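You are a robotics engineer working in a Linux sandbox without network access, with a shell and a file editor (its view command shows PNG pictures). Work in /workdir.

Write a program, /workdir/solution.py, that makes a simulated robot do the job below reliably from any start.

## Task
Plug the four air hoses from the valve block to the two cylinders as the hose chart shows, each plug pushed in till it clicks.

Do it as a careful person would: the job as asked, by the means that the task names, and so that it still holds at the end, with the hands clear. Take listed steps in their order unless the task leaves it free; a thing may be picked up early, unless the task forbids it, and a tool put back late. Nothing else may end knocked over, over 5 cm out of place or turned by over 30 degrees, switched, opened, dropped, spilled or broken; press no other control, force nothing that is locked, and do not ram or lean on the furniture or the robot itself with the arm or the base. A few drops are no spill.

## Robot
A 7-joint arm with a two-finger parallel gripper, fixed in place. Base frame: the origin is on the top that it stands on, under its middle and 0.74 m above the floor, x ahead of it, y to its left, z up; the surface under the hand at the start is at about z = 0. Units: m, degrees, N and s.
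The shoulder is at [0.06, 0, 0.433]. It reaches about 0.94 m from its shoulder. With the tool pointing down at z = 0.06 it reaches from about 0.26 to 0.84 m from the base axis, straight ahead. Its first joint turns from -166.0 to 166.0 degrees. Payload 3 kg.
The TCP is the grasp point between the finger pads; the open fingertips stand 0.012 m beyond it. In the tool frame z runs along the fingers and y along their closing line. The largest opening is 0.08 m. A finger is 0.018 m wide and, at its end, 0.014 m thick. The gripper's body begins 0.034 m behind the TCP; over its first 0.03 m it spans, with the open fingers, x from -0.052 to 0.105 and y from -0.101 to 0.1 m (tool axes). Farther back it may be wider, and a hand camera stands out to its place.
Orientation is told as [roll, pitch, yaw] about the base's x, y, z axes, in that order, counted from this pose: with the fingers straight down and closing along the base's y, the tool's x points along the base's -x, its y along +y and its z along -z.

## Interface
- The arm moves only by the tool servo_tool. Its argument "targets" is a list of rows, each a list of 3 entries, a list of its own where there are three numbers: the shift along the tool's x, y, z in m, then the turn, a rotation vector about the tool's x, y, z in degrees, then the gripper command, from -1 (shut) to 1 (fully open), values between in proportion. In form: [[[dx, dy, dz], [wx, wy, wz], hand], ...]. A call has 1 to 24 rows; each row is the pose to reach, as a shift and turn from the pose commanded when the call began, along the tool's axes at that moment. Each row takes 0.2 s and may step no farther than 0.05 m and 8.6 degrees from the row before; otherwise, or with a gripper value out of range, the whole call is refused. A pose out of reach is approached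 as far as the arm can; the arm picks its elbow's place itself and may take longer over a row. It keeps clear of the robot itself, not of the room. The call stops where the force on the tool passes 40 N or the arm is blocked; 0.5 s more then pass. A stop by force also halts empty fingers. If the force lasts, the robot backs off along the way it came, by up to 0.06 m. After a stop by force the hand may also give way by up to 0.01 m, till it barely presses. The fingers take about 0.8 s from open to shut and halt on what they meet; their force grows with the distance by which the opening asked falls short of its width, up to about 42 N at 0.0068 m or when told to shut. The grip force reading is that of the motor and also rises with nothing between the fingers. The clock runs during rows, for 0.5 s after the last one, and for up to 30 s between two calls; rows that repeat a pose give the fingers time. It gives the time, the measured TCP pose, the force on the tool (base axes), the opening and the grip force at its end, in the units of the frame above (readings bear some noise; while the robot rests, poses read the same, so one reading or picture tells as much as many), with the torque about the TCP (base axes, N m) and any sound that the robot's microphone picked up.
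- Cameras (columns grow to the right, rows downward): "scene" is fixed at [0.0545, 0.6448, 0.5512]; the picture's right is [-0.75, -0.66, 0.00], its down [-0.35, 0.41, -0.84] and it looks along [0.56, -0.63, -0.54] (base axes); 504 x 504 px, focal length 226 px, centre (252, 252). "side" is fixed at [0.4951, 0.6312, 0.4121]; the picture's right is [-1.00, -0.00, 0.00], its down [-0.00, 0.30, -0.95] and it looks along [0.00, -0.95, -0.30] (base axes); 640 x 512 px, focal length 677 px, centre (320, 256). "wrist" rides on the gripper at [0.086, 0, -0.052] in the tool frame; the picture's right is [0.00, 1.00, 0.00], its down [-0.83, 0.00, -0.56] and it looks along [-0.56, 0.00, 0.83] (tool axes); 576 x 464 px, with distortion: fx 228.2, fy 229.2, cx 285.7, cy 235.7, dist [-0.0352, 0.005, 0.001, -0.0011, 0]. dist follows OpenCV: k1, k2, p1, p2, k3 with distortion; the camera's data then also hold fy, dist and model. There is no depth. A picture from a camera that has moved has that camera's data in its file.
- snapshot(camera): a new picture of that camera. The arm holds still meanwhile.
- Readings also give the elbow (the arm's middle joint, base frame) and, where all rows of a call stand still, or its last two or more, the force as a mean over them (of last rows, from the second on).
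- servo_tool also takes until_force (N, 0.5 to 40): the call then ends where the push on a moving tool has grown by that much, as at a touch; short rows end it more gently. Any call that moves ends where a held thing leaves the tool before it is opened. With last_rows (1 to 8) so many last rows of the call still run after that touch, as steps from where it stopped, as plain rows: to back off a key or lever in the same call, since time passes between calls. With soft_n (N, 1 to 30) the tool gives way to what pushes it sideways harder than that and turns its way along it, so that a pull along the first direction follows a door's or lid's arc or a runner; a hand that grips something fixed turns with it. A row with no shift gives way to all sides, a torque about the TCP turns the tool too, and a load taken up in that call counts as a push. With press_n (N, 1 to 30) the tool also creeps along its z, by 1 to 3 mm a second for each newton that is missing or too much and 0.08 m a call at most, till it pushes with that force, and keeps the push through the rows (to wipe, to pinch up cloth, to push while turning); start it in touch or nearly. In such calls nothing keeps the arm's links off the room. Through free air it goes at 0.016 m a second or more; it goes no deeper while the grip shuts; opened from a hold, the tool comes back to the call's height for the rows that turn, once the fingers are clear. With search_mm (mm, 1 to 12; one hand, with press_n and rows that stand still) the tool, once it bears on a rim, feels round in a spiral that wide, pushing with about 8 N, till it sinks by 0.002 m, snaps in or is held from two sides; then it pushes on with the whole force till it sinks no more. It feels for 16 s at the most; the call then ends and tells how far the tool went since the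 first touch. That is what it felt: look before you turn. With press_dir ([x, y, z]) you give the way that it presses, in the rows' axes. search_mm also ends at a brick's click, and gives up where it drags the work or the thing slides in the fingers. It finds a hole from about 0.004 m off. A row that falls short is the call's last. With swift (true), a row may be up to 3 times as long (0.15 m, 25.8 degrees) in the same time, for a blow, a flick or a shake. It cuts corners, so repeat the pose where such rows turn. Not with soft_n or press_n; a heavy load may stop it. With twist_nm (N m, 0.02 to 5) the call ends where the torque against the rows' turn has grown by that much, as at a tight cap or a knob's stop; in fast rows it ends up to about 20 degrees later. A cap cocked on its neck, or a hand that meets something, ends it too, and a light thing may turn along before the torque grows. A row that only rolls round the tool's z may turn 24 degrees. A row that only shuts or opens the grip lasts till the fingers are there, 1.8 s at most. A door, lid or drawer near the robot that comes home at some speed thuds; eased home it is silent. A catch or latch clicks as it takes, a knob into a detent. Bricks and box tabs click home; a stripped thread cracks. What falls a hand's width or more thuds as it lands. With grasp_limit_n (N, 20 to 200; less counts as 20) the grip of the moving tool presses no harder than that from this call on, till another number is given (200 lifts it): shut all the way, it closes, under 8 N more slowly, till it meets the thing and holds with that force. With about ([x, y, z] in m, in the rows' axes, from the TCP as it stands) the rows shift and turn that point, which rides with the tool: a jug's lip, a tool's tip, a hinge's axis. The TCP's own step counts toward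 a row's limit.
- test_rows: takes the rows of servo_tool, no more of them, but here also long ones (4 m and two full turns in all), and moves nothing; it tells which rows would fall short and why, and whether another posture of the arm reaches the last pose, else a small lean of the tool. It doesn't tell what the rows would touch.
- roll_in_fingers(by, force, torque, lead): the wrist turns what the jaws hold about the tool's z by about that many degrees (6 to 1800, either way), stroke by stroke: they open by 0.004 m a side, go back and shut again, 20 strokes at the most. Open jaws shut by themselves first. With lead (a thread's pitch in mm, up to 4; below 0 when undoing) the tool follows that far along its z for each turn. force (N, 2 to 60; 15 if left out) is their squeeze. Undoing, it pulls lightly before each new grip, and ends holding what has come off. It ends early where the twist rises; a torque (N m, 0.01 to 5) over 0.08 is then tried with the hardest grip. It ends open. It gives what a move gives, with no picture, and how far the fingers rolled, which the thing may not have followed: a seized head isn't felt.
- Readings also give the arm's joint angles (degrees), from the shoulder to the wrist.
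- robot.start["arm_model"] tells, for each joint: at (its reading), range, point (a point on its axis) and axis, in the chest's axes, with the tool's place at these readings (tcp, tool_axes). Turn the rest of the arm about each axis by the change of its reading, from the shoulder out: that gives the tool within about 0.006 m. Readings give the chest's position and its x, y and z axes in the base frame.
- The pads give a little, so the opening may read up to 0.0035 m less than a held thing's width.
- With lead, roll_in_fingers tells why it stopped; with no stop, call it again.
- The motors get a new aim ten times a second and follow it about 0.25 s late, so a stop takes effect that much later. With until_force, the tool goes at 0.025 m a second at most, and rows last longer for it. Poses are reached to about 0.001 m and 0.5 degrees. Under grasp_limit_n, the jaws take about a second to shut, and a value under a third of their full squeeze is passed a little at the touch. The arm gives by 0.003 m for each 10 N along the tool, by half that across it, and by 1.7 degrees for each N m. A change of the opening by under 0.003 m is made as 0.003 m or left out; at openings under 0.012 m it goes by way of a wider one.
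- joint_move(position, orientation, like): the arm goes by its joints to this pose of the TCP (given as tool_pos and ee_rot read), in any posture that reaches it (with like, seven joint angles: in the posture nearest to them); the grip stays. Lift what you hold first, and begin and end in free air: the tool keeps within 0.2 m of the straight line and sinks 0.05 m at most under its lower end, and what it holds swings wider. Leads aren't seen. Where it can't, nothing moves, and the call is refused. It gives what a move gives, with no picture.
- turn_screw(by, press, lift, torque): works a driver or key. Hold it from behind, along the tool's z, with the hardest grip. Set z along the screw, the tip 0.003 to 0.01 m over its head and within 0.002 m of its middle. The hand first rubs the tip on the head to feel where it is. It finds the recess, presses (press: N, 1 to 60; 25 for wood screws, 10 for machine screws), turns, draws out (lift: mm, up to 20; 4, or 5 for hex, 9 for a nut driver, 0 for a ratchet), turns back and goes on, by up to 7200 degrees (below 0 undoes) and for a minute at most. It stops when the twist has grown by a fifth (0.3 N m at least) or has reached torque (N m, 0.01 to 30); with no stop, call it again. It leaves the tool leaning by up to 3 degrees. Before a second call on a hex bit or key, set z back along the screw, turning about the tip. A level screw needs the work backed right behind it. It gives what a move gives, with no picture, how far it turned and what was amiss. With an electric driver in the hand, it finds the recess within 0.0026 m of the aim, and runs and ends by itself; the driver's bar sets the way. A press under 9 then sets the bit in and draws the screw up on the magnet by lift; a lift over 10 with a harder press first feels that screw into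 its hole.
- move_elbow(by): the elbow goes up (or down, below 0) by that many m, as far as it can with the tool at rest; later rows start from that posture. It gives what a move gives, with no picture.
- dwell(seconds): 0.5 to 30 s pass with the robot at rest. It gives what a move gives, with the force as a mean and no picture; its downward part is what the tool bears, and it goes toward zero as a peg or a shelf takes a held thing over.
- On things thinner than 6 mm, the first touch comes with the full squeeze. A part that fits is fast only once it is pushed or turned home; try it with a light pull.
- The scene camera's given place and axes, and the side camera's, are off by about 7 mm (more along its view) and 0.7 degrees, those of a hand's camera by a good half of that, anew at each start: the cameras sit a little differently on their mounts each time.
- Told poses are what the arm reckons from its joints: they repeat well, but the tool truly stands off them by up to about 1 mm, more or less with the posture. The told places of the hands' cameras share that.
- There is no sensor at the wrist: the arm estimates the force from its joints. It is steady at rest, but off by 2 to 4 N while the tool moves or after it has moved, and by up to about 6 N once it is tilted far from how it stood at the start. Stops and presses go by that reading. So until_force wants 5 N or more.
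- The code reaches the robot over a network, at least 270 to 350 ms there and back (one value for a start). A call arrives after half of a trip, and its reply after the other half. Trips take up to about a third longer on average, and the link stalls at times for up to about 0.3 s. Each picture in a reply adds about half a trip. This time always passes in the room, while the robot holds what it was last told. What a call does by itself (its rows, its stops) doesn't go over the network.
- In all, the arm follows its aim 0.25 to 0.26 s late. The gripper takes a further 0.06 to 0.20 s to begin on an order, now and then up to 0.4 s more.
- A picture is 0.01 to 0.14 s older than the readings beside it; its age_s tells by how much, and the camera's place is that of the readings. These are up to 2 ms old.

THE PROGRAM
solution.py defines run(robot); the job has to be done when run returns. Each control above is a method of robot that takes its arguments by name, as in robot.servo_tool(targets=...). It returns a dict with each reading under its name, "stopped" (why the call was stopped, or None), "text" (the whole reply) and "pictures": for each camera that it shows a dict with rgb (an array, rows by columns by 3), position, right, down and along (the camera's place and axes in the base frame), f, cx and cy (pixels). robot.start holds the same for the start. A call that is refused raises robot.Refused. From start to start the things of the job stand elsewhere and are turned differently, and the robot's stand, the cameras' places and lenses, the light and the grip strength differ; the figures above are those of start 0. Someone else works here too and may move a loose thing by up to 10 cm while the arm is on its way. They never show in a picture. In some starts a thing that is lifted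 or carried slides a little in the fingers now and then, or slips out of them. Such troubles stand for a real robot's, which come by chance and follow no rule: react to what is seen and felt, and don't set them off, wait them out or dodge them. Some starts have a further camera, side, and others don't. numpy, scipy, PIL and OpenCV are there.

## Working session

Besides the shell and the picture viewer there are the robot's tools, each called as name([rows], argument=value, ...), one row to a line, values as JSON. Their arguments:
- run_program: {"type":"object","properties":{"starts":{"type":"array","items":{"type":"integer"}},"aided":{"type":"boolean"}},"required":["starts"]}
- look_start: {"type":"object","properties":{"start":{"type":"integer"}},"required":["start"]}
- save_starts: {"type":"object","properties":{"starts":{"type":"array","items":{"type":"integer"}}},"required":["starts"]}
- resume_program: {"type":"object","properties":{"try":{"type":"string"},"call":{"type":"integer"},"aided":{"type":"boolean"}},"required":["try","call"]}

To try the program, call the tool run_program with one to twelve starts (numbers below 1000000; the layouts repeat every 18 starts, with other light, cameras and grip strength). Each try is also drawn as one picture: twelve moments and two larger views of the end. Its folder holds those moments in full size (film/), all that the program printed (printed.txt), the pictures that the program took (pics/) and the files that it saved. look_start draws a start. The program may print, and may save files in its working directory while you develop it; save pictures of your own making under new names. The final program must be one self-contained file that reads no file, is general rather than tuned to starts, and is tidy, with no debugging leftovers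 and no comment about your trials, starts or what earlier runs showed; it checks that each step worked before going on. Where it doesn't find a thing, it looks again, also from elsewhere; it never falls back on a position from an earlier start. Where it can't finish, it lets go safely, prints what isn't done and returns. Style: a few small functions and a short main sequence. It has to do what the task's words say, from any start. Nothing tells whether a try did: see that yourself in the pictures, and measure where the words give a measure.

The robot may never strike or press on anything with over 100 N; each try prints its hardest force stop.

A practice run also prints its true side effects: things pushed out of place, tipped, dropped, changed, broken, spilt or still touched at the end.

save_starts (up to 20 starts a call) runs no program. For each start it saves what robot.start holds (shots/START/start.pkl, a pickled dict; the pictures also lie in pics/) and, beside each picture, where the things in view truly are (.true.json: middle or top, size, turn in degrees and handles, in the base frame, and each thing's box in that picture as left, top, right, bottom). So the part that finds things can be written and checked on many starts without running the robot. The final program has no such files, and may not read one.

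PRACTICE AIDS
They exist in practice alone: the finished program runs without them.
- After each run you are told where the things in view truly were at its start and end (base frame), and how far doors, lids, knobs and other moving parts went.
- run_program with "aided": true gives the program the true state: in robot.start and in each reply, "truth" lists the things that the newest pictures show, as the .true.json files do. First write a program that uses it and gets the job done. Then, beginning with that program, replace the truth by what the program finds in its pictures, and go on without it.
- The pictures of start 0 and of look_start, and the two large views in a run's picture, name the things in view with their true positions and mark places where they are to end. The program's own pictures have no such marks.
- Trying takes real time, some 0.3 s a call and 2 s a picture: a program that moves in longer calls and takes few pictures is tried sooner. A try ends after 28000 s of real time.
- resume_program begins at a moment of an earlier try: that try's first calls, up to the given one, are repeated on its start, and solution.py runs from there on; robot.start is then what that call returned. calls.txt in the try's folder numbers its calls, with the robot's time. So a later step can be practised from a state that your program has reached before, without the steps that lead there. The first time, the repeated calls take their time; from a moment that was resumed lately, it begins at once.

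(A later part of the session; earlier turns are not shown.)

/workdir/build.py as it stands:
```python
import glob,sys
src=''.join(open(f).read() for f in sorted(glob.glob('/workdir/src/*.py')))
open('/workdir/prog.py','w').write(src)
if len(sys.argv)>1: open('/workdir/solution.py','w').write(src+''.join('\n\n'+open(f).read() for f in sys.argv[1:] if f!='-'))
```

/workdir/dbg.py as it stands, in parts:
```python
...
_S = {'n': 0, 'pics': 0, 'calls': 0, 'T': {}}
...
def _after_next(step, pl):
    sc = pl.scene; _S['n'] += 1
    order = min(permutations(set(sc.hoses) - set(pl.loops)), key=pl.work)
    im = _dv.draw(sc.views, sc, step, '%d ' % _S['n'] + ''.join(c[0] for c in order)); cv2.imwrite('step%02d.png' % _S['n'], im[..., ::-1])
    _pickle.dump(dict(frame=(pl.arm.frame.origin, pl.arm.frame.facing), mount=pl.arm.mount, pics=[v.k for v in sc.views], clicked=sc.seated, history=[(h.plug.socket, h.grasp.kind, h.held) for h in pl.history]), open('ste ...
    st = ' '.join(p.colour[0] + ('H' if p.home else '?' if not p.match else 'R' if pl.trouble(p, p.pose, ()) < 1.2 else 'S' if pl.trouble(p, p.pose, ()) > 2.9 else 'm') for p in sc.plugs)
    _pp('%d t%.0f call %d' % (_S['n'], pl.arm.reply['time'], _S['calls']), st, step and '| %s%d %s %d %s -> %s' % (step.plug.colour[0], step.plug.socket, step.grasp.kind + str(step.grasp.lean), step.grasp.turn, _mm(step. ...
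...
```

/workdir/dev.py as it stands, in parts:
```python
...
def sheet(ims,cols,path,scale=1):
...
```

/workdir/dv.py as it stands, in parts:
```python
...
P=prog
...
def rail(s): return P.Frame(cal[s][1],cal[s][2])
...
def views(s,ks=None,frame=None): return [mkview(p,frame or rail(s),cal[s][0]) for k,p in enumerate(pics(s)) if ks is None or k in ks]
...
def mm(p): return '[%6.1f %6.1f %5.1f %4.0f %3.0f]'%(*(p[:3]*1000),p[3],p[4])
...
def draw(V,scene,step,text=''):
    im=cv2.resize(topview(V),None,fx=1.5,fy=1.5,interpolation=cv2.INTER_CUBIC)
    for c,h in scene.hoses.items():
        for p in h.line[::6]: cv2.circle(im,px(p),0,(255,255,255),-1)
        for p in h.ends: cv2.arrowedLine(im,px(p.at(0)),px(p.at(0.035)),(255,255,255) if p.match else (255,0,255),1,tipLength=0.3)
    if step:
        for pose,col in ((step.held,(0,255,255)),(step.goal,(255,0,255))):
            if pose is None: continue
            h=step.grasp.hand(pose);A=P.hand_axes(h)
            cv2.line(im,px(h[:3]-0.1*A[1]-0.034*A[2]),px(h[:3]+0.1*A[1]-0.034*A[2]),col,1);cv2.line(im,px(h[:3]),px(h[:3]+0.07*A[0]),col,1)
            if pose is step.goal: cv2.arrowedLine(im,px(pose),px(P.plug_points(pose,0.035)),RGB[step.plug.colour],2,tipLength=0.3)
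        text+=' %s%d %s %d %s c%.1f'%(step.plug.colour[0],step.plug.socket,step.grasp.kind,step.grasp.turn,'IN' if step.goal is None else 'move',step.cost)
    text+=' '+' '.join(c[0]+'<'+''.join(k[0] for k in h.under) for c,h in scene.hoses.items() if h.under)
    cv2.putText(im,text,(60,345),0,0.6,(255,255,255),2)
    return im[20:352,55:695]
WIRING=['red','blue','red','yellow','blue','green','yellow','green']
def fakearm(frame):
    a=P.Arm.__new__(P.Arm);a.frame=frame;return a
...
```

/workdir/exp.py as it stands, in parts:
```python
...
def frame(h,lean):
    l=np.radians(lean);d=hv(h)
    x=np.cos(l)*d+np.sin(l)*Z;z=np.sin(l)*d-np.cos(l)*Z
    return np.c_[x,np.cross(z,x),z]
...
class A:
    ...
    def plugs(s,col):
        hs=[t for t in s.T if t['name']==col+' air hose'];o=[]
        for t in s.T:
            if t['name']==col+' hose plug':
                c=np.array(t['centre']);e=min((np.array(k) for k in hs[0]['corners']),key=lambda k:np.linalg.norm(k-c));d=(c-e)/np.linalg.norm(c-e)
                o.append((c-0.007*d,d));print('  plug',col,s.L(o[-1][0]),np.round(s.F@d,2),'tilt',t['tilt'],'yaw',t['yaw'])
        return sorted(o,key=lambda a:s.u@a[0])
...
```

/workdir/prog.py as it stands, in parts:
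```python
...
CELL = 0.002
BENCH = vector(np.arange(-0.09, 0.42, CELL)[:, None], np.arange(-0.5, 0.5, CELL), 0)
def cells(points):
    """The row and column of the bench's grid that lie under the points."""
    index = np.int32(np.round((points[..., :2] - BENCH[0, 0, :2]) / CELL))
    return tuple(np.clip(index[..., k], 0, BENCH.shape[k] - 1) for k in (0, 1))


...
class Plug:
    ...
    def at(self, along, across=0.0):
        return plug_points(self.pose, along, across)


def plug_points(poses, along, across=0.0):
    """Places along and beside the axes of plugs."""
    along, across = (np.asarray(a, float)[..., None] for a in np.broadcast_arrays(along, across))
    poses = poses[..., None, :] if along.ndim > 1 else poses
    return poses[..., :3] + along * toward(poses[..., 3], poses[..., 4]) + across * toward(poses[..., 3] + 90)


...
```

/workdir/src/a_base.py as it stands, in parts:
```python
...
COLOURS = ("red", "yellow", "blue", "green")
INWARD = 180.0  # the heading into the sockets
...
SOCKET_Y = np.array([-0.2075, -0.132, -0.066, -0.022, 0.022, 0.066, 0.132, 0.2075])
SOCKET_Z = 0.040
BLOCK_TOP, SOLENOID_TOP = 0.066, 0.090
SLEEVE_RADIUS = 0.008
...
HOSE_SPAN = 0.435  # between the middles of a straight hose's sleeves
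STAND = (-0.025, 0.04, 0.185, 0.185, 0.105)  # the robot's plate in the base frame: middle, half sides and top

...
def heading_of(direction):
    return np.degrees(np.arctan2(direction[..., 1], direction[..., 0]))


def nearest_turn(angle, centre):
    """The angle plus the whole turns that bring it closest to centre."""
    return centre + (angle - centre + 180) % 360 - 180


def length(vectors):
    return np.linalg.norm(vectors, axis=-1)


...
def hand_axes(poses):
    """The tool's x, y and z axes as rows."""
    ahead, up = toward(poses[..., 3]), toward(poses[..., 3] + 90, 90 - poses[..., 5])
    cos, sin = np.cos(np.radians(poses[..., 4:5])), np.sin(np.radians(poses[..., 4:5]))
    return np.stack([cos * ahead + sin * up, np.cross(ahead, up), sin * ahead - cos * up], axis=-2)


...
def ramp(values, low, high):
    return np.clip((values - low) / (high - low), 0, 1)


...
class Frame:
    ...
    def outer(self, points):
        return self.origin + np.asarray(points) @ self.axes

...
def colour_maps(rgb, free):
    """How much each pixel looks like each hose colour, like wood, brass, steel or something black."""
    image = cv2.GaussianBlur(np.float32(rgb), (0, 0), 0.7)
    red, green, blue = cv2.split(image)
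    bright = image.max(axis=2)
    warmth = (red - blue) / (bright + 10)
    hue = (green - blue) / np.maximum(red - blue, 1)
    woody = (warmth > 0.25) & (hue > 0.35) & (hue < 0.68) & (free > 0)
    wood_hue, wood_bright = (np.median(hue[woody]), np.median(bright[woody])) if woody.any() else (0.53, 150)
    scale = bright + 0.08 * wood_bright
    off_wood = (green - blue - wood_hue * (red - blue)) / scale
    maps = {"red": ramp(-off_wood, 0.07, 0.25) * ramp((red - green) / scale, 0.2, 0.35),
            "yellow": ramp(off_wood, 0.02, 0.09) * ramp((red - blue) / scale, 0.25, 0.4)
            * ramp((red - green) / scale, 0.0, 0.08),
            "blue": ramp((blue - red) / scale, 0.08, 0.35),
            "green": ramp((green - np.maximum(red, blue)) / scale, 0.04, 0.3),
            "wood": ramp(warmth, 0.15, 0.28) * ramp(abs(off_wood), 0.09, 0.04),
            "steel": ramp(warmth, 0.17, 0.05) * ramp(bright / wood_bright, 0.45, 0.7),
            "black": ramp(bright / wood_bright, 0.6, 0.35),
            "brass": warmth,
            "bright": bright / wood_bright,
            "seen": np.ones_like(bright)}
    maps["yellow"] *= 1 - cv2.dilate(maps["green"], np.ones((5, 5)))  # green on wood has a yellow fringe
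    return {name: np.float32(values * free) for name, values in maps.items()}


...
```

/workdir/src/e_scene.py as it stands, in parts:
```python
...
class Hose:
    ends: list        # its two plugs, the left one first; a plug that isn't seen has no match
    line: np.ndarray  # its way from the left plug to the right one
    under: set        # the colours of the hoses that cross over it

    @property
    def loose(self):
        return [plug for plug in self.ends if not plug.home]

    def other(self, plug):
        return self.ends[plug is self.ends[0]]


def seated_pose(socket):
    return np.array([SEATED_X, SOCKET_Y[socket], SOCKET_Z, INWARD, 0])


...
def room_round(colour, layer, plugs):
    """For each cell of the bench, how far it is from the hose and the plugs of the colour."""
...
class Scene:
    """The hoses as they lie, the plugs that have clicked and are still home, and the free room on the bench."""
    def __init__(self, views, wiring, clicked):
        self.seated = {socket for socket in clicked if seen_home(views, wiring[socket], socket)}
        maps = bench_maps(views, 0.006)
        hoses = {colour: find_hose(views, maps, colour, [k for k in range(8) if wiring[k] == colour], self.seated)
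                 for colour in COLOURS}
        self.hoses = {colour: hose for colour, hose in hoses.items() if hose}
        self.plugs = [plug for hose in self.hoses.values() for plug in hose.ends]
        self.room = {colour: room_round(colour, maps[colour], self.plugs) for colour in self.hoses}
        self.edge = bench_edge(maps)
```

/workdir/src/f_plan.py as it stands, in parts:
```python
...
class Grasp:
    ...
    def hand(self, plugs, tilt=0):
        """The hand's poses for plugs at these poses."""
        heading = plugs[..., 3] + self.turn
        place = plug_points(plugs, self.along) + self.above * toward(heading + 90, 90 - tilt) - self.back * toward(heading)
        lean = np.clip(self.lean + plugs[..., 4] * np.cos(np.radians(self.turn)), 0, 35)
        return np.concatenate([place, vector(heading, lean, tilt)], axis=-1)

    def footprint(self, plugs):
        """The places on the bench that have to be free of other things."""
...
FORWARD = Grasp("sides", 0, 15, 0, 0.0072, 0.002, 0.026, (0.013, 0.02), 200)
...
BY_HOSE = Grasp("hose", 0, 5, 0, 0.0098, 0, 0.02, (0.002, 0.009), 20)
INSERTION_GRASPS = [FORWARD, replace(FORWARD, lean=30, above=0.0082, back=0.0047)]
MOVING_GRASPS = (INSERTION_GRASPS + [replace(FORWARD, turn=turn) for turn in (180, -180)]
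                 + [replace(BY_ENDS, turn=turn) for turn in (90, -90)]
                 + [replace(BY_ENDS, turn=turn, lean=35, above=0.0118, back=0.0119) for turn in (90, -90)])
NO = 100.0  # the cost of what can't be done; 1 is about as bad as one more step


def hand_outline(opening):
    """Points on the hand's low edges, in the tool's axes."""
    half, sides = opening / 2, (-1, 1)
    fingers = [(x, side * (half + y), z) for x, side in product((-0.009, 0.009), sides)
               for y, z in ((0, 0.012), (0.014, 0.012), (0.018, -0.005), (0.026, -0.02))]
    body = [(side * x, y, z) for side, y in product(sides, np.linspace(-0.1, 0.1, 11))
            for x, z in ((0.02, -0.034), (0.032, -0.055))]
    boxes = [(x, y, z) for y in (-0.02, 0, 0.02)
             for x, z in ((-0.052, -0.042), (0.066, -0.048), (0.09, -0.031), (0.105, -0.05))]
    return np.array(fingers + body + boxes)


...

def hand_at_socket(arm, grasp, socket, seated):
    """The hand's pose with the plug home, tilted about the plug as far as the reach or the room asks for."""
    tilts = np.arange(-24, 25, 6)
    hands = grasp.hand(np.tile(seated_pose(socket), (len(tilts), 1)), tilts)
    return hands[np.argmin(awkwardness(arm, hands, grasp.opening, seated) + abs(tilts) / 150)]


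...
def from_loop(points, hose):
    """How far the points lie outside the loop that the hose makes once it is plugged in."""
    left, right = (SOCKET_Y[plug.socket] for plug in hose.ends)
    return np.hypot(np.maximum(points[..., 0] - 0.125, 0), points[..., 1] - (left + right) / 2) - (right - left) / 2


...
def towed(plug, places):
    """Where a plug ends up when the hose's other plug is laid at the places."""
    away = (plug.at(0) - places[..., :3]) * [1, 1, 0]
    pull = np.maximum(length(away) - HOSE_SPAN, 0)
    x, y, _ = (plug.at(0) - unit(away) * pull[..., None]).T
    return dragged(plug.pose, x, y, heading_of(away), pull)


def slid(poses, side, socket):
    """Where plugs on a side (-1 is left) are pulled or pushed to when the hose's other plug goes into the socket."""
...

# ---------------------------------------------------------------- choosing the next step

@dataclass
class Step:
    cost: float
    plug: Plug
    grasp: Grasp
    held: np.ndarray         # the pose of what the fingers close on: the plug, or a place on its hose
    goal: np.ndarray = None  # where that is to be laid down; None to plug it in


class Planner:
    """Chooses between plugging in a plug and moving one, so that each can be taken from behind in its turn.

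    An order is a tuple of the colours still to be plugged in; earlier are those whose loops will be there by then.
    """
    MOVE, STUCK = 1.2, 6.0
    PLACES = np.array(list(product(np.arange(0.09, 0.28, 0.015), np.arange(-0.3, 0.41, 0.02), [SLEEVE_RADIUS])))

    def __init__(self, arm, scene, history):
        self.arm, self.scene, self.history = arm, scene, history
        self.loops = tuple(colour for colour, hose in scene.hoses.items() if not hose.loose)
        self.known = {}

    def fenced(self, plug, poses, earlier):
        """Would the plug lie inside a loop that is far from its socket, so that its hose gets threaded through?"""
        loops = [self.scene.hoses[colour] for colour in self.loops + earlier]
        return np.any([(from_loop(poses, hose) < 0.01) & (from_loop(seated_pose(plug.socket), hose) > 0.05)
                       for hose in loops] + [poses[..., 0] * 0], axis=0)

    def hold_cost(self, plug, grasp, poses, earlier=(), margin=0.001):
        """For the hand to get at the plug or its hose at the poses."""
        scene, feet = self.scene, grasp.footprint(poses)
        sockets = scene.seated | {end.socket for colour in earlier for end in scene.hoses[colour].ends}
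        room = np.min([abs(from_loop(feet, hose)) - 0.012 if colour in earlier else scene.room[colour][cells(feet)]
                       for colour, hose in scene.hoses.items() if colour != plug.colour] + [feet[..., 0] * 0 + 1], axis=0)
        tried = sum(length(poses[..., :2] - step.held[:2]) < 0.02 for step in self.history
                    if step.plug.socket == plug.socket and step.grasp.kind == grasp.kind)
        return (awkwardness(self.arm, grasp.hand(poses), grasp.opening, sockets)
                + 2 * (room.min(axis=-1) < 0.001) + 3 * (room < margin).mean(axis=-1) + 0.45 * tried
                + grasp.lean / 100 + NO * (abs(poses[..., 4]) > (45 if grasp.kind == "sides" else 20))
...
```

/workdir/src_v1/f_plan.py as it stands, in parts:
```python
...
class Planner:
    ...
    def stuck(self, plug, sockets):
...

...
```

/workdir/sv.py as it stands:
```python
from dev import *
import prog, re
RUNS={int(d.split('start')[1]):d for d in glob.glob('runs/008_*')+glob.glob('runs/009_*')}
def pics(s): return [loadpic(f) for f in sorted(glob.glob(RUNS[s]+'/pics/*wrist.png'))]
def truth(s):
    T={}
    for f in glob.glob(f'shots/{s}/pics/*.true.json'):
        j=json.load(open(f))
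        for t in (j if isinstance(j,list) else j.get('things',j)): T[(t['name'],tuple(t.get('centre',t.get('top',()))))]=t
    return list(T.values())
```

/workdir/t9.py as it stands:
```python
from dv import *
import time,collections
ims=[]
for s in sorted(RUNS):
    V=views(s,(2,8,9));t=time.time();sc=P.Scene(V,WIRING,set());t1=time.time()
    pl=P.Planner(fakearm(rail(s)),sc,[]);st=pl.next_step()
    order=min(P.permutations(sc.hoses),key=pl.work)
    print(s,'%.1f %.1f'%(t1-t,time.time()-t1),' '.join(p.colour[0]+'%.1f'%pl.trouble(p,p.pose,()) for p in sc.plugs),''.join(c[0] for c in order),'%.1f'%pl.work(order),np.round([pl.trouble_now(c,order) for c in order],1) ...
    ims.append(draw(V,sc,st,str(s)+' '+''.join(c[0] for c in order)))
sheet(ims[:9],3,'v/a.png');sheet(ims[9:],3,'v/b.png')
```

View /workdir/v/a.png

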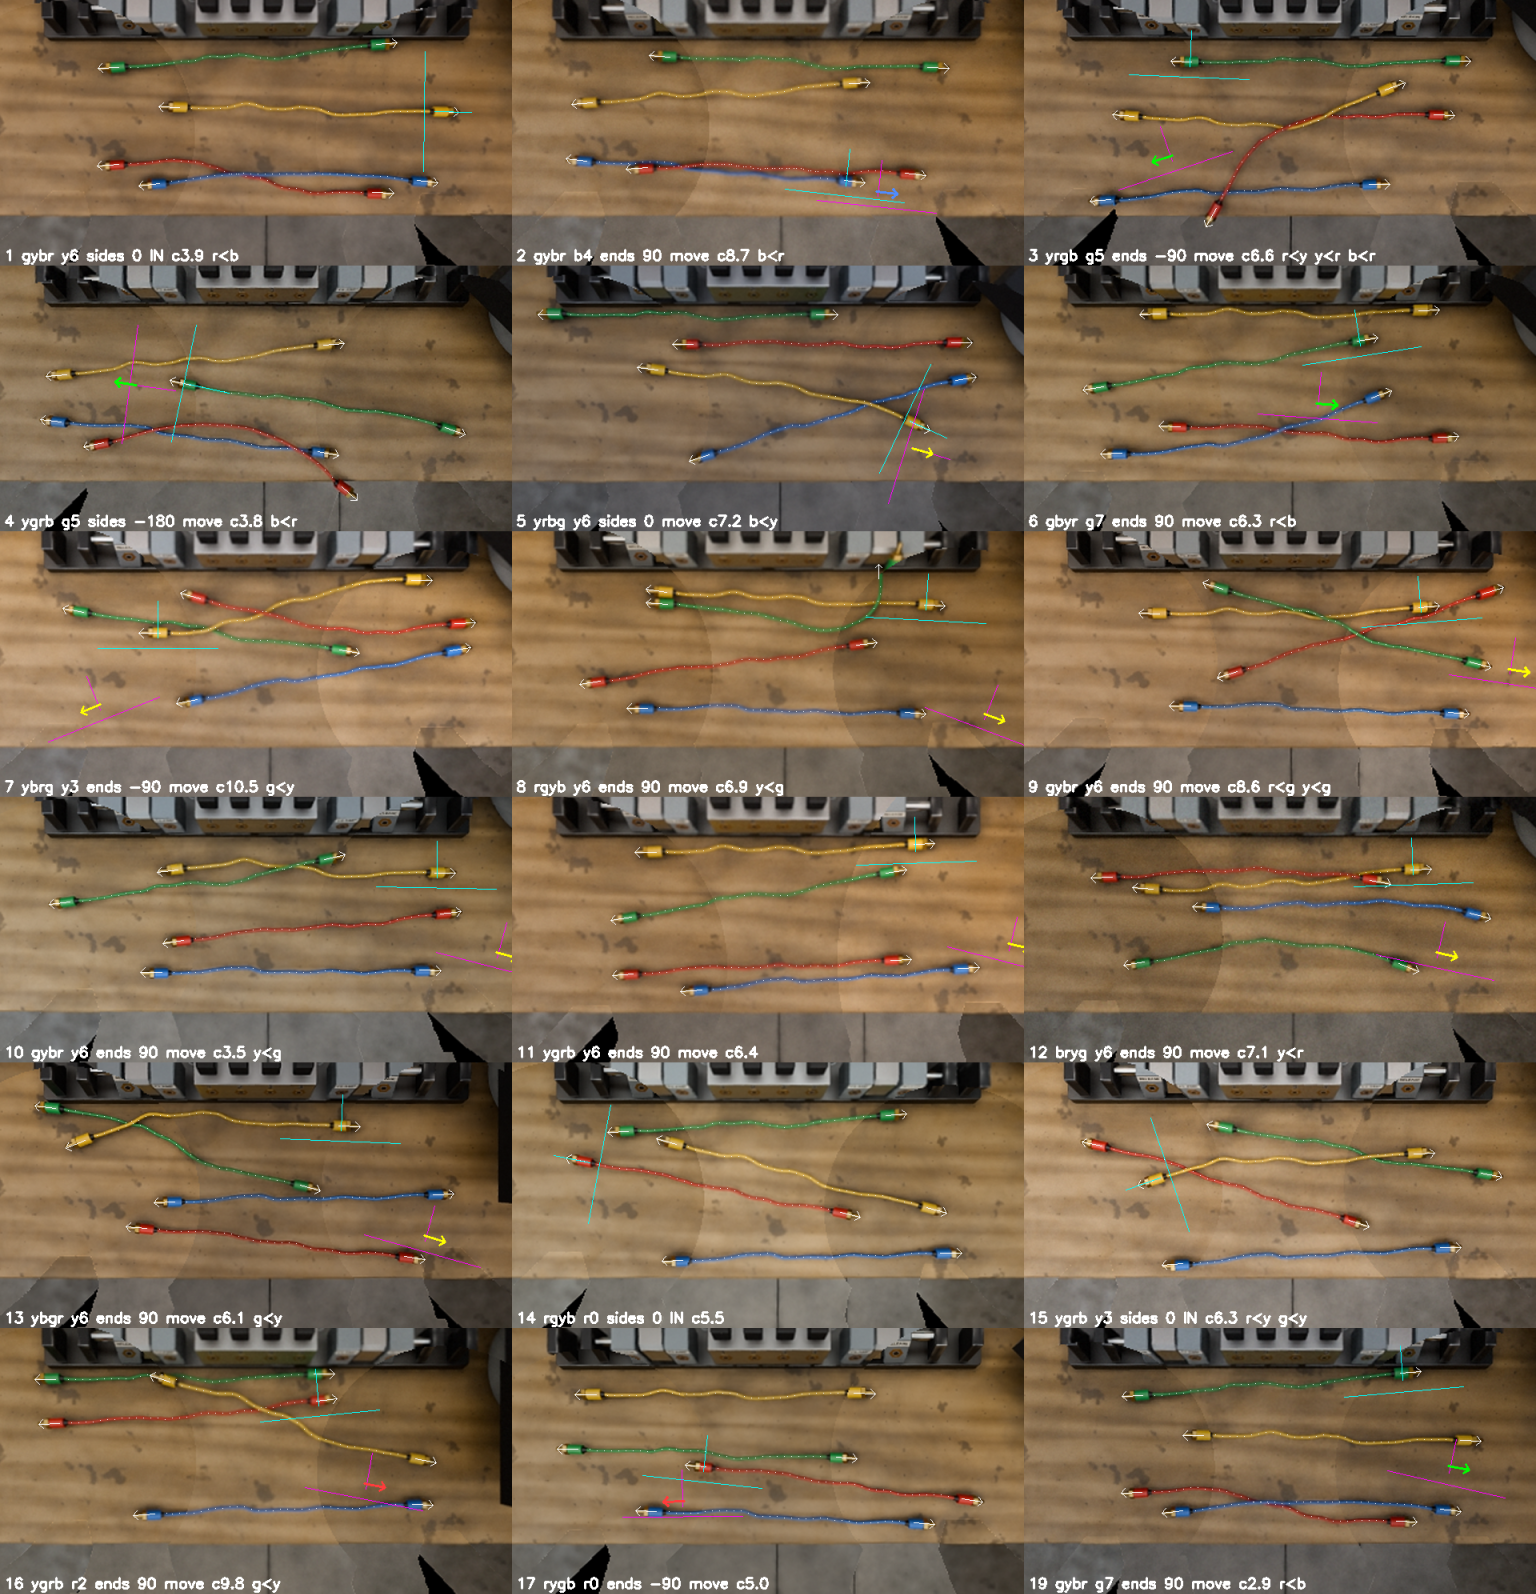

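```bash
cd /workdir && python3 - <<'E'
s=open('src/f_plan.py').read()
a=s.index('def hand_outline');b=s.index('def hand_at_socket')
s=s[:a]+'''FIXTURES = [(-0.0345, 0, 0.0375, 0.35, 0.015), (-0.03, 0, 0.031, 0.325, BLOCK_TOP),
            (-0.032, 0, 0.018, 0.08, SOLENOID_TOP), (-0.585, 0, 0.5, 0.5, 0.3)]  # the rail and what is behind it


def hand_outline(hands, opening):
    """Points on the low edges of the hand at these poses."""
    half, sides = opening / 2, (-1, 1)
    fingers = [(x, side * (half + y), z) for x, side in product((-0.009, 0.009), sides)
               for y, z in ((0, 0.012), (0.014, 0.012), (0.018, -0.005), (0.026, -0.02))]
    body = [(side * x, y, z) for side, y in product(sides, np.linspace(-0.1, 0.1, 11))
            for x, z in ((0.02, -0.034), (0.032, -0.055))]
    boxes = [(x, y, z) for y in (-0.02, 0, 0.02)
             for x, z in ((-0.052, -0.042), (0.066, -0.048), (0.09, -0.031), (0.105, -0.05))]
    return hands[..., None, :3] + np.array(fingers + body + boxes) @ hand_axes(hands)


def clearance(points, boxes):
    """How far sets of points stay from upright boxes, each given by its middle, its half sides and its top."""
    x, y, z = np.moveaxis(np.float32(points), -1, 0)
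    return np.min([np.maximum(np.maximum(abs(x - mid_x) - depth, abs(y - mid_y) - width), z - top).min(axis=-1)
                   for mid_x, mid_y, depth, width, top in boxes], axis=0)


def plug_boxes(sockets):
    return [(0.025, SOCKET_Y[socket], 0.025, 0.009, SOCKET_Z + 0.009) for socket in sockets]


def awkwardness(arm, hands, opening, seated):
    """The cost of hand poses that are hard to reach or close to the rail, the seated plugs or the robot's stand."""
    strain, points = arm.strain(hands), hand_outline(hands, opening)
    gap = np.minimum(clearance(points, FIXTURES + plug_boxes(seated)), clearance(arm.frame.outer(points), [STAND]))
    return NO * ((strain > 1) | (gap < 0.0015)) + 0.6 * strain ** 2 + 0.3 * ramp(gap, 0.008, 0.002)


'''+s[b:]
s=s.replace('''1 is about as bad as one more step


FIXTURES''','''1 is about as bad as one more step
FIXTURES''')
a=s.index('# ---------------------------------------------------------------- choosing the next step')
s=s[:a]+'''# ---------------------------------------------------------------- choosing the next step

@dataclass
class Step:
    cost: float
    plug: Plug = None        # None where nothing is to be done yet
    grasp: Grasp = None
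    held: np.ndarray = None  # the pose of what the fingers close on: the plug, or a place on its hose
    goal: np.ndarray = None  # where that is to be laid down; None to plug it in


class Planner:
    """Chooses the order of the hoses, and moves plugs so that each can be taken from behind in its turn.

    Costs have a column for each pose and a row for each stage. A stage is a set of hoses that have been
    plugged in meanwhile, with their loops in the way; stage 0 is now.
    """
    MOVE, STUCK = 1.2, 6.0
    STAGES = [set(colours) for count in range(len(COLOURS)) for colours in combinations(COLOURS, count)]
    PLACES = np.array(list(product(np.arange(0.09, 0.28, 0.015), np.arange(-0.3, 0.41, 0.02), [SLEEVE_RADIUS])))

    def __init__(self, arm, scene, history):
        self.arm, self.scene, self.history = arm, scene, history
        self.hoses = {colour: hose for colour, hose in scene.hoses.items() if hose.loose}
        self.waiting = {colour: self.hose_trouble({plug: plug.pose[None] for plug in hose.ends})[:, 0]
                        for colour, hose in self.hoses.items()}
        self.ways = {plug: self.ways_to_move(plug) for hose in self.hoses.values() for plug in hose.loose}

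    def others(self, plug):
        """The other hoses, each with the stages at which it is a loop."""
        return [(hose, np.array([[colour in stage or not hose.loose] for stage in self.STAGES]))
                for colour, hose in self.scene.hoses.items() if colour != plug.colour]

    def tries(self, plug, grasp, poses):
        return sum(length(poses[:, :2] - step.held[:2]) < 0.02 for step in self.history
                   if step.plug.socket == plug.socket and step.grasp.kind == grasp.kind)

    def hold_cost(self, plug, grasp, poses):
        """For the hand to get at the plug or its hose; from inside a far loop, the hose would be threaded through."""
        def crowding(room):
            return 2 * (room.min(axis=1) < 0.001) + 3 * (room < 0.006).mean(axis=1)

        hands, feet = grasp.hand(poses), grasp.footprint(poses)
        cost = np.tile(awkwardness(self.arm, hands, grasp.opening, self.scene.seated) + grasp.lean / 100
                       + NO * (abs(poses[:, 4]) > (45 if grasp.kind == "sides" else 20))
                       + 0.45 * self.tries(plug, grasp, poses), (len(self.STAGES), 1))
        for hose, looped in self.others(plug):
            now = later = crowding(hose.room[cells(feet)])
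            if hose.loose:
                gap = clearance(hand_outline(hands, grasp.opening), plug_boxes(end.socket for end in hose.ends))
                later = crowding(abs(from_loop(feet, hose)) - 0.012) + NO * (gap < 0.0015)
            fenced = (from_loop(poses, hose) < 0.01) & (from_loop(seated_pose(plug.socket), hose) > 0.05)
            cost += np.where(looped, later + 2 * fenced, now)
        return cost

    def trouble(self, plug, poses):
        """What a plug costs: little if it can be taken to go in, else a move, unless it is stuck."""
        costs = [self.hold_cost(plug, grasp, poses) for grasp in MOVING_GRASPS]
        direct = np.min(costs[:len(INSERTION_GRASPS)], axis=0) + 1.5 * (abs(poses[:, 4]) > 20)
        unseen = (plug.match == 0) & (length(poses[:, :2] - plug.pose[:2]) < 0.06)
        return np.minimum(np.minimum(direct, self.MOVE + np.min(costs, axis=0)) + NO * unseen, self.STUCK)

    def aftermath(self, first, poses):
        """What the hose's other plug, now at the poses, will cost once the first is plugged in."""
        second = self.hoses[first.colour].other(first)
        return np.zeros((1, 1)) if second.home else self.trouble(second, slid(poses, second.side, first.socket))

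    def hose_trouble(self, poses):
        """What a hose costs with each of its plugs at the poses given for it, beginning with the better one."""
        return np.min([self.trouble(first, poses[first]) + self.aftermath(first, poses[second])
                       for first, second in permutations(poses) if not first.home], axis=0)

    def disturbance(self, plug, places, trailing):
        """For taking a plug across other hoses to the places, and laying its hose over them or by their plugs."""
        hose_line = np.linspace(trailing[:, :3], places, 50, axis=1)
        swept = np.concatenate([np.linspace(plug.at(0), places, 30, axis=1)[:, 2:], hose_line[:, 20:]], axis=1)
        cost = np.zeros((len(self.STAGES), 1))
        for hose, looped in self.others(plug):
            on_top = hose.ends[0].colour in self.hoses[plug.colour].under
            weight = np.where(looped | on_top, 2.5, 0.1) if hose.loose else 0.7
            cost = cost + weight * (hose.room[cells(swept)].min(axis=1) < 0.006) + 0.4 * on_top
            for near in hose.loose:
                beside = length(hose_line[..., :2] - near.pose[:2]).min(axis=1)
                cost = cost + np.where(looped, 0.8, 0.4) * ramp(beside, 0.04, 0.02)
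        return cost

    def resting_places(self, plug):
        """Poses where the plug could be laid, the cost of each with the trouble left, and of the way there."""
        other, edge = self.hoses[plug.colour].other(plug), self.scene.edge
        places = self.PLACES[(plug.side * (self.PLACES[:, 1] - other.pose[1]) > 0.1)
                             & (length(self.PLACES - plug.at(0)) > 0.025)]
        trailing = np.tile(other.pose, (len(places), 1)) if other.home else towed(other, places)
        chord = (places - trailing[:, :3]) * [1, 1, 0]
        if other.home:
            heading = INWARD - plug.side * np.full(len(places), 95)
            cost = NO * (length(chord) > 0.37) + 8 * np.maximum(0.3 - length(chord), 0)
        else:
            heading = nearest_turn(heading_of(chord), plug.pose[3])
            cost = 8 * (HOSE_SPAN - length(chord))
        poses = np.column_stack([places, heading, 0 * heading])
        cost += 1 + 1.5 * length(places - plug.at(0))
        cost += 4 * ramp(plug_points(poses, [-0.04, 0.03])[..., 0].max(axis=1), edge - 0.05, edge) ** 2
        cost += ramp(clearance(hand_outline(FORWARD.hand(poses), FORWARD.opening), FIXTURES), 0.02, 0) / 2
        return poses, cost + self.hose_trouble({plug: poses, other: trailing}), self.disturbance(plug, places, trailing)

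    def holds(self, plug):
        """The ways to take hold of a plug or its hose: the grasp, the held thing's pose and the plug's lead on that."""
        if plug.match:
            yield from ((grasp, plug.pose, 0) for grasp in MOVING_GRASPS)
        line = self.hoses[plug.colour].line[::-plug.side]
        for k, turn in product(range(8, min(len(line) - 30, 80), 6), (0, 180, -180)):
            heading = nearest_turn(heading_of(line[k - 5] - line[k + 5]), plug.pose[3])
            yield replace(BY_HOSE, turn=turn), np.array([*line[k, :2], 0.003, heading, 0]), 0.02 + 1.1 * CELL * k

    def ways_to_move(self, plug):
        """For the best holds: the grasp, the held pose, the goals, and their costs if it is done now or in its turn."""
        poses, costs, disturbance = self.resting_places(plug)
        holds = [(self.hold_cost(plug, grasp, held[None]) + (lead > 0) + 8 * lead, grasp, held, lead)
                 for grasp, held, lead in self.holds(plug)]
        fatigue = sum(0.05 + 0.2 * (step.plug.colour == plug.colour) for step in self.history if step.goal is not None)
        ways = []
        for cost, grasp, held, lead in sorted(holds, key=lambda hold: hold[0][0, 0])[:6]:
            goals = np.column_stack([plug_points(poses, -lead), poses[:, 3:]])
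            goals[:, 2] = 0.003 if lead else SLEEVE_RADIUS
            total = costs + self.hold_cost(plug, grasp, goals)[0] / 3 + fatigue
            ways.append((grasp, held, goals, total + cost[0] + disturbance, total + cost + 1))
        return ways

    def insertions(self, plug):
        pose, seated = plug.pose[None], self.scene.seated
        after = self.aftermath(plug, self.hoses[plug.colour].other(plug).pose[None])
        for grasp in INSERTION_GRASPS if plug.match else ():
            cost = self.hold_cost(plug, grasp, pose) + after + 0.5 * self.tries(plug, grasp, pose)
            at_socket = awkwardness(self.arm, hand_at_socket(self.arm, grasp, plug.socket, seated), grasp.opening, seated)
            yield Step(cost[0, 0] + at_socket + 1.5 * (abs(plug.pose[4]) > 20), plug, grasp, plug.pose)

    def options(self, colour, stage):
        """What can be done now about a hose whose turn comes at the stage."""
        yield Step(min(self.waiting[colour][stage], 9) if stage else NO / 4)
        for plug in self.hoses[colour].loose:
            yield from () if stage else self.insertions(plug)
            for grasp, held, goals, now, in_turn in self.ways[plug]:
                yield Step(now[stage].min(), plug, grasp, held, goals[now[stage].argmin()])
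                yield Step(in_turn[stage].min() if stage else NO)

    def plan(self, order):
        """The cost of an order and a step for each hose. A begun hose comes first, then upper and nearer ones."""
        cost, steps = 0, []
        for k, colour in enumerate(order):
            hose = self.hoses[colour]
            steps.append(min(self.options(colour, self.STAGES.index(set(order[:k]))), key=lambda step: step.cost))
            cost += steps[-1].cost + 2.5 * len(hose.under & set(order[k:]))
            cost += k * (8 * (len(hose.loose) == 1) - 2 * hose.line[:, 0].mean())
        return cost, steps

    def next_step(self):
        """The first move of the best plan, or else its first insertion; None if nothing can be done."""
        _, steps = min(map(self.plan, permutations(self.hoses)), key=lambda plan: plan[0])
        return min((step for step in steps if step.plug), key=lambda step: step.goal is None, default=None)
'''
open('src/f_plan.py','w').write(s)
def sub(f,a,b,n=1):
    s=open(f).read();assert a in s,(f,a);open(f,'w').write(s.replace(a,b) if n==0 else s.replace(a,b,n))
sub('src/e_scene.py','''    under: set        # the colours of the hoses that cross over it
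''','''    under: set        # the colours of the hoses that cross over it
    room: np.ndarray = None  # how far each cell of the bench is from it
''')
sub('src/e_scene.py','''        self.room = {colour: room_round(colour, maps[colour], self.plugs) for colour in self.hoses}
''','''        for colour, hose in self.hoses.items():
            hose.room = room_round(colour, maps[colour], self.plugs)
''')
sub('src/a_base.py','STAND = (-0.025, 0.04, 0.185, 0.185, 0.105)','STAND = (-0.025, 0.04, 0.188, 0.188, 0.108)')
sub('dbg.py',"order = min(permutations(set(sc.hoses) - set(pl.loops)), key=pl.work)","order = min(permutations(pl.hoses), key=lambda o: pl.plan(o)[0]); costs = ' '.join(c[0] + '%.1f' % s.cost + '*' * (s.goal is not None) for c, s in zip(order, pl.plan(order)[1]))")
sub('dbg.py',"'%d ' % _S['n'] + ''.join(c[0] for c in order))","'%d ' % _S['n'] + costs)")
sub('dbg.py',"pl.trouble(p, p.pose, ())","pl.trouble(p, p.pose[None])[0, 0]",0)
sub('dv.py',"""text+=' %s%d %s %d %s c%.1f'%(step.plug.colour[0],step.plug.socket,step.grasp.kind,step.grasp.turn,'IN' if step.goal is None else 'move',step.cost)""","""text+=' | %s%d %s %s'%(step.plug.colour[0],step.plug.socket,step.grasp.kind,'IN' if step.goal is None else '')""")
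open('t9.py','w').write('''from dv import *
import time,collections
from multiprocessing import Pool
def one(s):
    V=views(s,(2,8,9));t=time.time();sc=P.Scene(V,WIRING,set());t1=time.time()
    pl=P.Planner(fakearm(rail(s)),sc,[]);st=pl.next_step();t2=time.time()
    order=min(P.permutations(pl.hoses),key=lambda o:pl.plan(o)[0]);c,steps=pl.plan(order)
    costs=' '.join(c[0]+'%.1f'%s.cost+'*'*(s.goal is not None) for c,s in zip(order,steps))
    print(s,'%.1f %.1f'%(t1-t,t2-t1),costs)
    return draw(V,sc,st,str(s)+' '+costs)
sheet([one(s) for s in sorted(RUNS)],3,'v/a.png',0.8)
''')
E
nproc; python3 build.py && time python3 t9.py 2>&1 | tail -40
```

```text
2
1 1.7 2.6 g6.4* y0.4 b0.3 r0.9
2 1.7 2.6 y1.8* g2.4* b3.0* r0.9
3 1.6 2.6 g4.9* y0.5 r1.8 b0.4
4 1.6 2.6 g1.7* y1.9 r2.3* b0.5
5 1.7 2.6 r2.2* g6.5 y1.7* b0.9
6 1.7 2.6 b0.4 y3.8* g3.2* r0.4
7 1.6 2.5 y2.4* g2.3* r3.2 b1.7*
8 1.8 2.7 g4.3* y2.7* r2.7* b0.3
9 1.6 2.5 g2.0 r4.6* y4.1* b1.5*
10 1.7 2.5 g2.2* y2.6* b0.3 r0.9
11 1.7 2.5 r1.8* g2.1* y2.3* b0.4
12 1.6 2.4 r3.8* y3.2 b0.4 g0.3
13 1.6 2.5 y2.7* g3.7* b2.1* r0.5
14 1.6 2.5 r0.8 g4.0 y1.8 b0.3
15 1.5 2.4 y1.9 g1.9 r5.4* b0.3
16 1.6 2.5 g6.4* y1.9 r4.9* b0.4
17 1.6 2.5 g0.4 y3.1* r2.3* b0.3
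19 1.6 2.4 y0.5 b0.3 g3.5 r0.9
real	1m31.434s
user	1m30.972s
sys	0m0.426s
```

View /workdir/v/a.png

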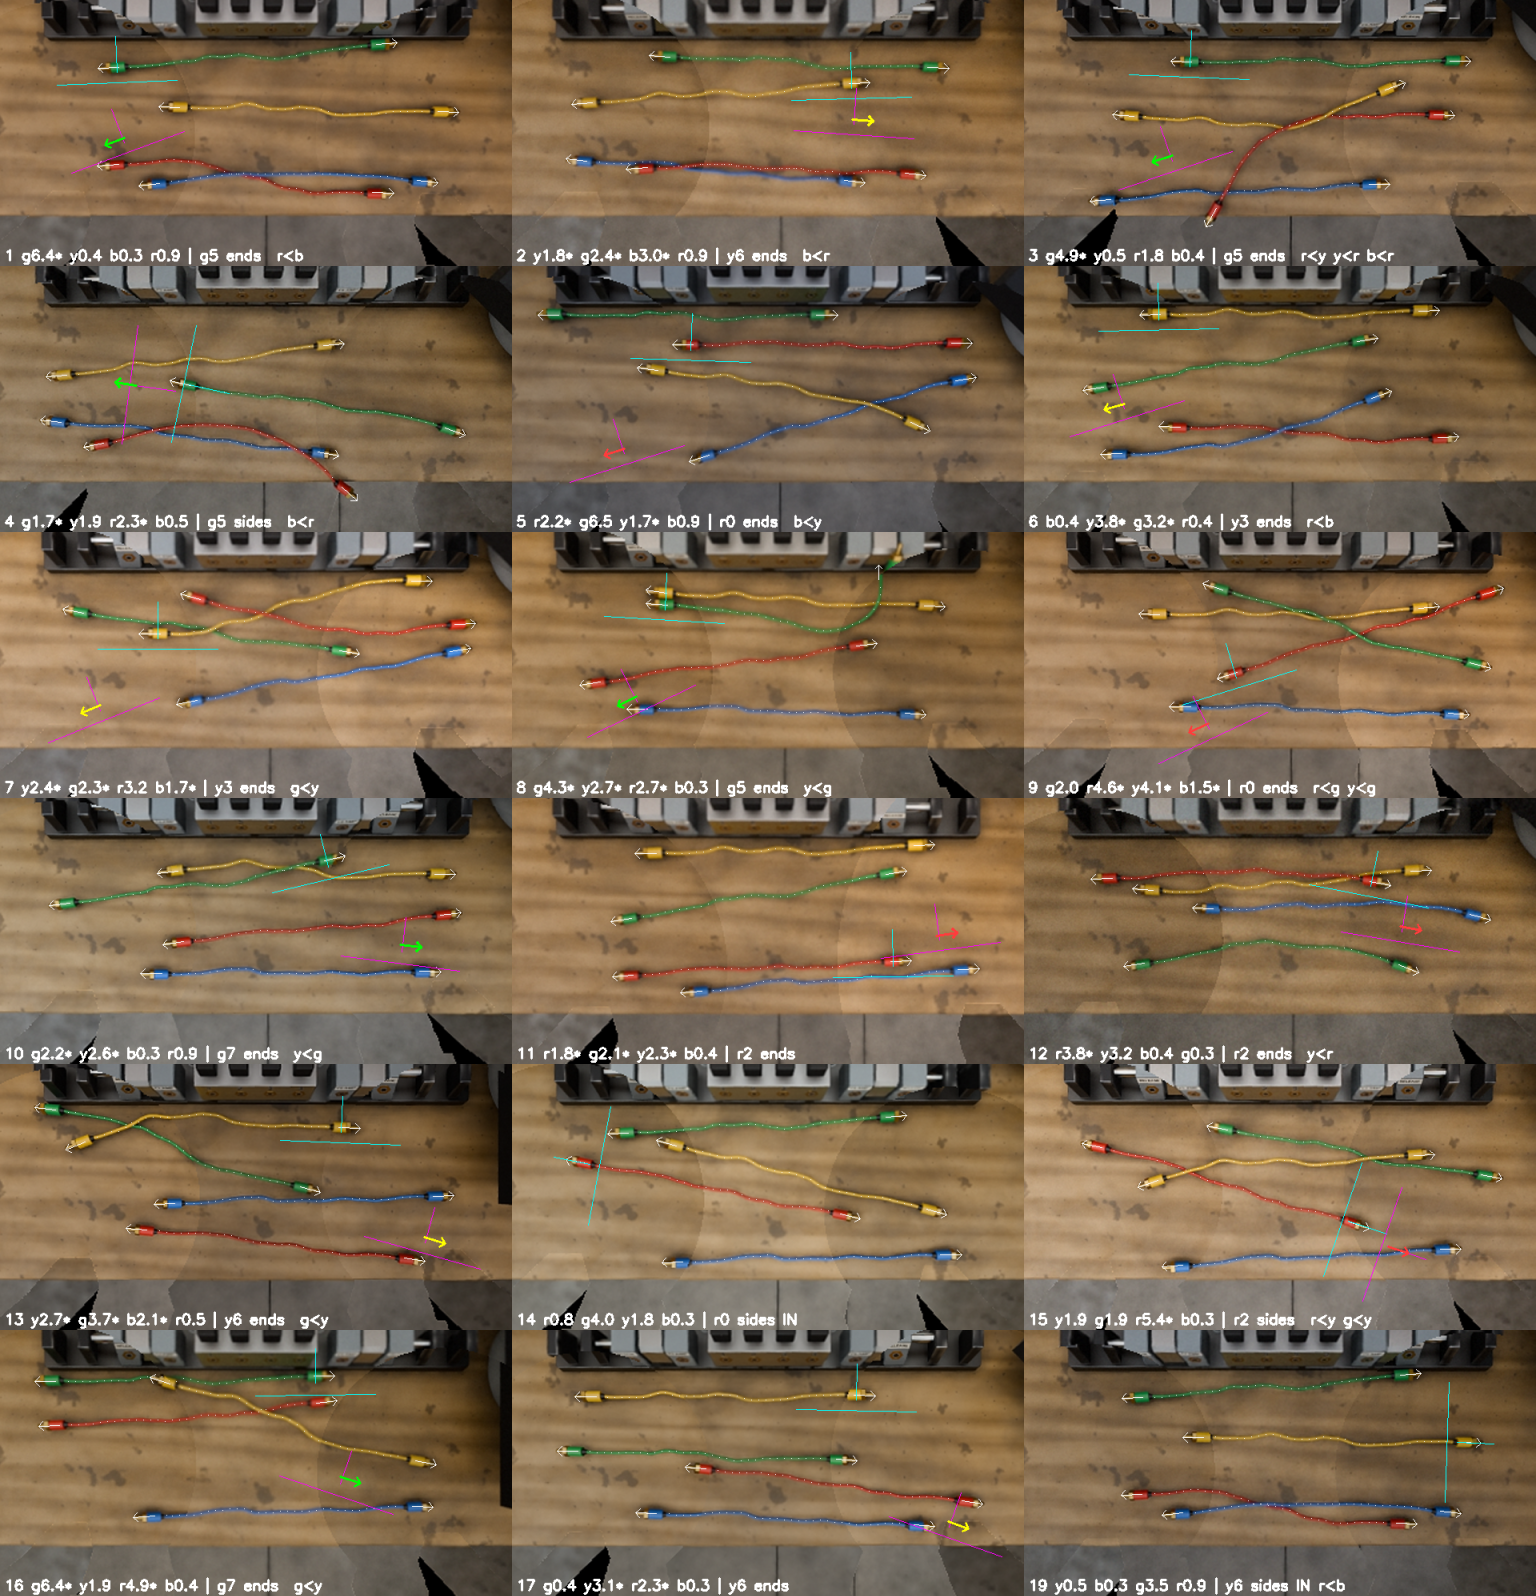

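```bash
cd /workdir && cat > t17.py <<'E'
from dv import *
import sys
def explain(pl,plug,grasps=P.MOVING_GRASPS,pose=None):
    pose=plug.pose if pose is None else pose
    print(plug.colour,plug.socket,mm(pose))
    for g in grasps:
        h=g.hand(pose[None]);pts=P.hand_outline(h,g.opening);ft=g.footprint(pose[None])
        print('  ',g.kind,g.turn,g.lean,'cost %.1f'%pl.hold_cost(plug,g,pose[None])[0,0],'strain %.1f'%pl.arm.strain(h)[0],'gap %.0f stand %.0f'%(1e3*P.clearance(pts,P.FIXTURES+P.plug_boxes(pl.scene.seated))[0],1e3*P.clearance(pl.arm.frame.outer(pts),[P.STAND])[0]),{h.ends[0].colour[0]:round(1e3*h.room[P.cells(ft)].min()) for h,_ in pl.others(plug)})
if __name__=='__main__':
  for s in (1,3):
    V=views(s,(2,8,9));sc=P.Scene(V,WIRING,set());pl=P.Planner(fakearm(rail(s)),sc,[])
    for p in sc.hoses['green'].ends: explain(pl,p,P.MOVING_GRASPS[4:])
E
python3 t17.py
```

```text
green 5 [  48.3 -229.4   8.0  272   0]
   ends 90 30 cost 116.9 strain 5.1 gap -28 stand 344 {'r': 154, 'y': 75, 'b': 4}
   ends -90 30 cost 1.4 strain 0.9 gap 28 stand 393 {'r': 154, 'y': 75, 'b': 4}
   ends 90 35 cost 117.3 strain 5.2 gap -31 stand 340 {'r': 154, 'y': 75, 'b': 4}
   ends -90 35 cost 101.6 strain 1.0 gap 31 stand 398 {'r': 154, 'y': 75, 'b': 4}
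green 7 [  10.3  200.1   8.0   95   0]
   ends 90 30 cost 101.5 strain 0.0 gap 0 stand 54 {'r': 236, 'y': 110, 'b': 4}
   ends -90 30 cost 103.1 strain 1.7 gap -24 stand 22 {'r': 236, 'y': 110, 'b': 4}
   ends 90 35 cost 101.5 strain 0.0 gap 1 stand 59 {'r': 236, 'y': 110, 'b': 4}
   ends -90 35 cost 103.4 strain 1.8 gap -30 stand 26 {'r': 236, 'y': 110, 'b': 4}
green 5 [  39.3 -147.7   7.6  267   0]
   ends 90 30 cost 121.9 strain 5.8 gap -27 stand 247 {'r': 153, 'y': 90, 'b': 2}
   ends -90 30 cost 1.4 strain 0.0 gap 28 stand 300 {'r': 153, 'y': 90, 'b': 2}
   ends 90 35 cost 122.8 strain 5.9 gap -23 stand 242 {'r': 153, 'y': 90, 'b': 2}
   ends -90 35 cost 1.4 strain 0.0 gap 30 stand 305 {'r': 153, 'y': 90, 'b': 2}
green 7 [  37.6  282.6   8.0   91   0]
   ends 90 30 cost 102.0 strain 0.5 gap 28 stand -14 {'r': 80, 'y': 57, 'b': 4}
   ends -90 30 cost 102.5 strain 1.0 gap -25 stand -54 {'r': 80, 'y': 57, 'b': 4}
   ends 90 35 cost 102.3 strain 0.8 gap 31 stand -9 {'r': 80, 'y': 57, 'b': 4}
   ends -90 35 cost 102.3 strain 0.7 gap -20 stand -62 {'r': 80, 'y': 57, 'b': 4}
```

```bash
cd /workdir && python3 - <<'E'
def sub(f,a,b,n=1):
    s=open(f).read();assert a in s,(f,a);open(f,'w').write(s.replace(a,b) if n==0 else s.replace(a,b,n))
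sub('src/a_base.py','''"blue": ramp((blue - red) / scale, 0.08, 0.35),''','''"blue": ramp((blue - red) / scale, 0.08, 0.35) * ramp((blue - green) / scale, -0.03, 0.07),''')
sub('src/f_plan.py','(-0.0345, 0, 0.0375, 0.35, 0.015)','(-0.0345, 0, 0.036, 0.35, 0.015)')
E
python3 build.py && cat > t18.py <<'E'
from dv import *
# room cross-talk: distance from each plug/hose line to the other colours' masks where truth says they are far apart
for s in sorted(RUNS):
    V=views(s,(2,8,9));sc=P.Scene(V,WIRING,set());out=[]
    for c,h in sc.hoses.items():
        m=(h.room==0);pts=P.BENCH[m];line=np.vstack([h.line]+[p.at(np.arange(-0.03,0.035,0.005)) for p in h.ends])
        d=np.array([P.length(line[:,:2]-q[:2]).min() for q in pts]);far=pts[(d>0.012)&(pts[:,0]<0.29)]
        out.append('%s %.2f %d%s'%(c[0],min(p.match for p in h.ends),len(far),np.round(far[:,:2].mean(0),2) if len(far) else ''))
    print(s,*out,sep=' | ')
E
python3 t18.py
```

```text
1 | r 1.06 0 | y 0.98 0 | b 1.13 0 | g 1.09 0
2 | r 0.99 0 | y 0.97 0 | b 1.09 63[ 0.23 -0.04] | g 1.14 0
3 | r 1.13 0 | y 1.07 0 | b 1.13 0 | g 1.14 0
4 | r 1.12 0 | y 1.07 0 | b 1.10 0 | g 1.16 0
5 | r 1.10 0 | y 1.02 0 | b 1.05 0 | g 1.14 0
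6 | r 1.10 0 | y 1.02 0 | b 1.14 0 | g 1.16 0
7 | r 1.07 0 | y 0.95 0 | b 1.13 0 | g 1.16 0
8 | r 1.03 0 | y 0.98 0 | b 1.10 0 | g 1.03 0
9 | r 1.08 0 | y 1.07 0 | b 1.18 0 | g 1.19 0
10 | r 1.08 0 | y 1.09 0 | b 1.13 0 | g 1.15 0
11 | r 1.01 0 | y 0.88 0 | b 1.11 0 | g 1.13 0
12 | r 1.09 0 | y 1.02 1[0.   0.23] | b 1.14 0 | g 1.16 0
13 | r 1.12 0 | y 1.12 1[ 0.06 -0.29] | b 1.18 0 | g 1.14 0
14 | r 1.08 0 | y 0.98 0 | b 1.15 0 | g 1.17 0
15 | r 1.10 0 | y 1.04 0 | b 1.16 0 | g 1.18 0
16 | r 1.05 0 | y 0.97 2[ 0.01 -0.14] | b 1.14 0 | g 1.09 0
17 | r 1.08 0 | y 1.04 0 | b 1.17 0 | g 1.16 0
19 | r 1.12 0 | y 1.12 0 | b 1.14 0 | g 1.09 0
```

```bash
cd /workdir && python3 build.py dbg.py && python3 -c "import solution" && rm -f log.txt
```

```text
(no output)
```

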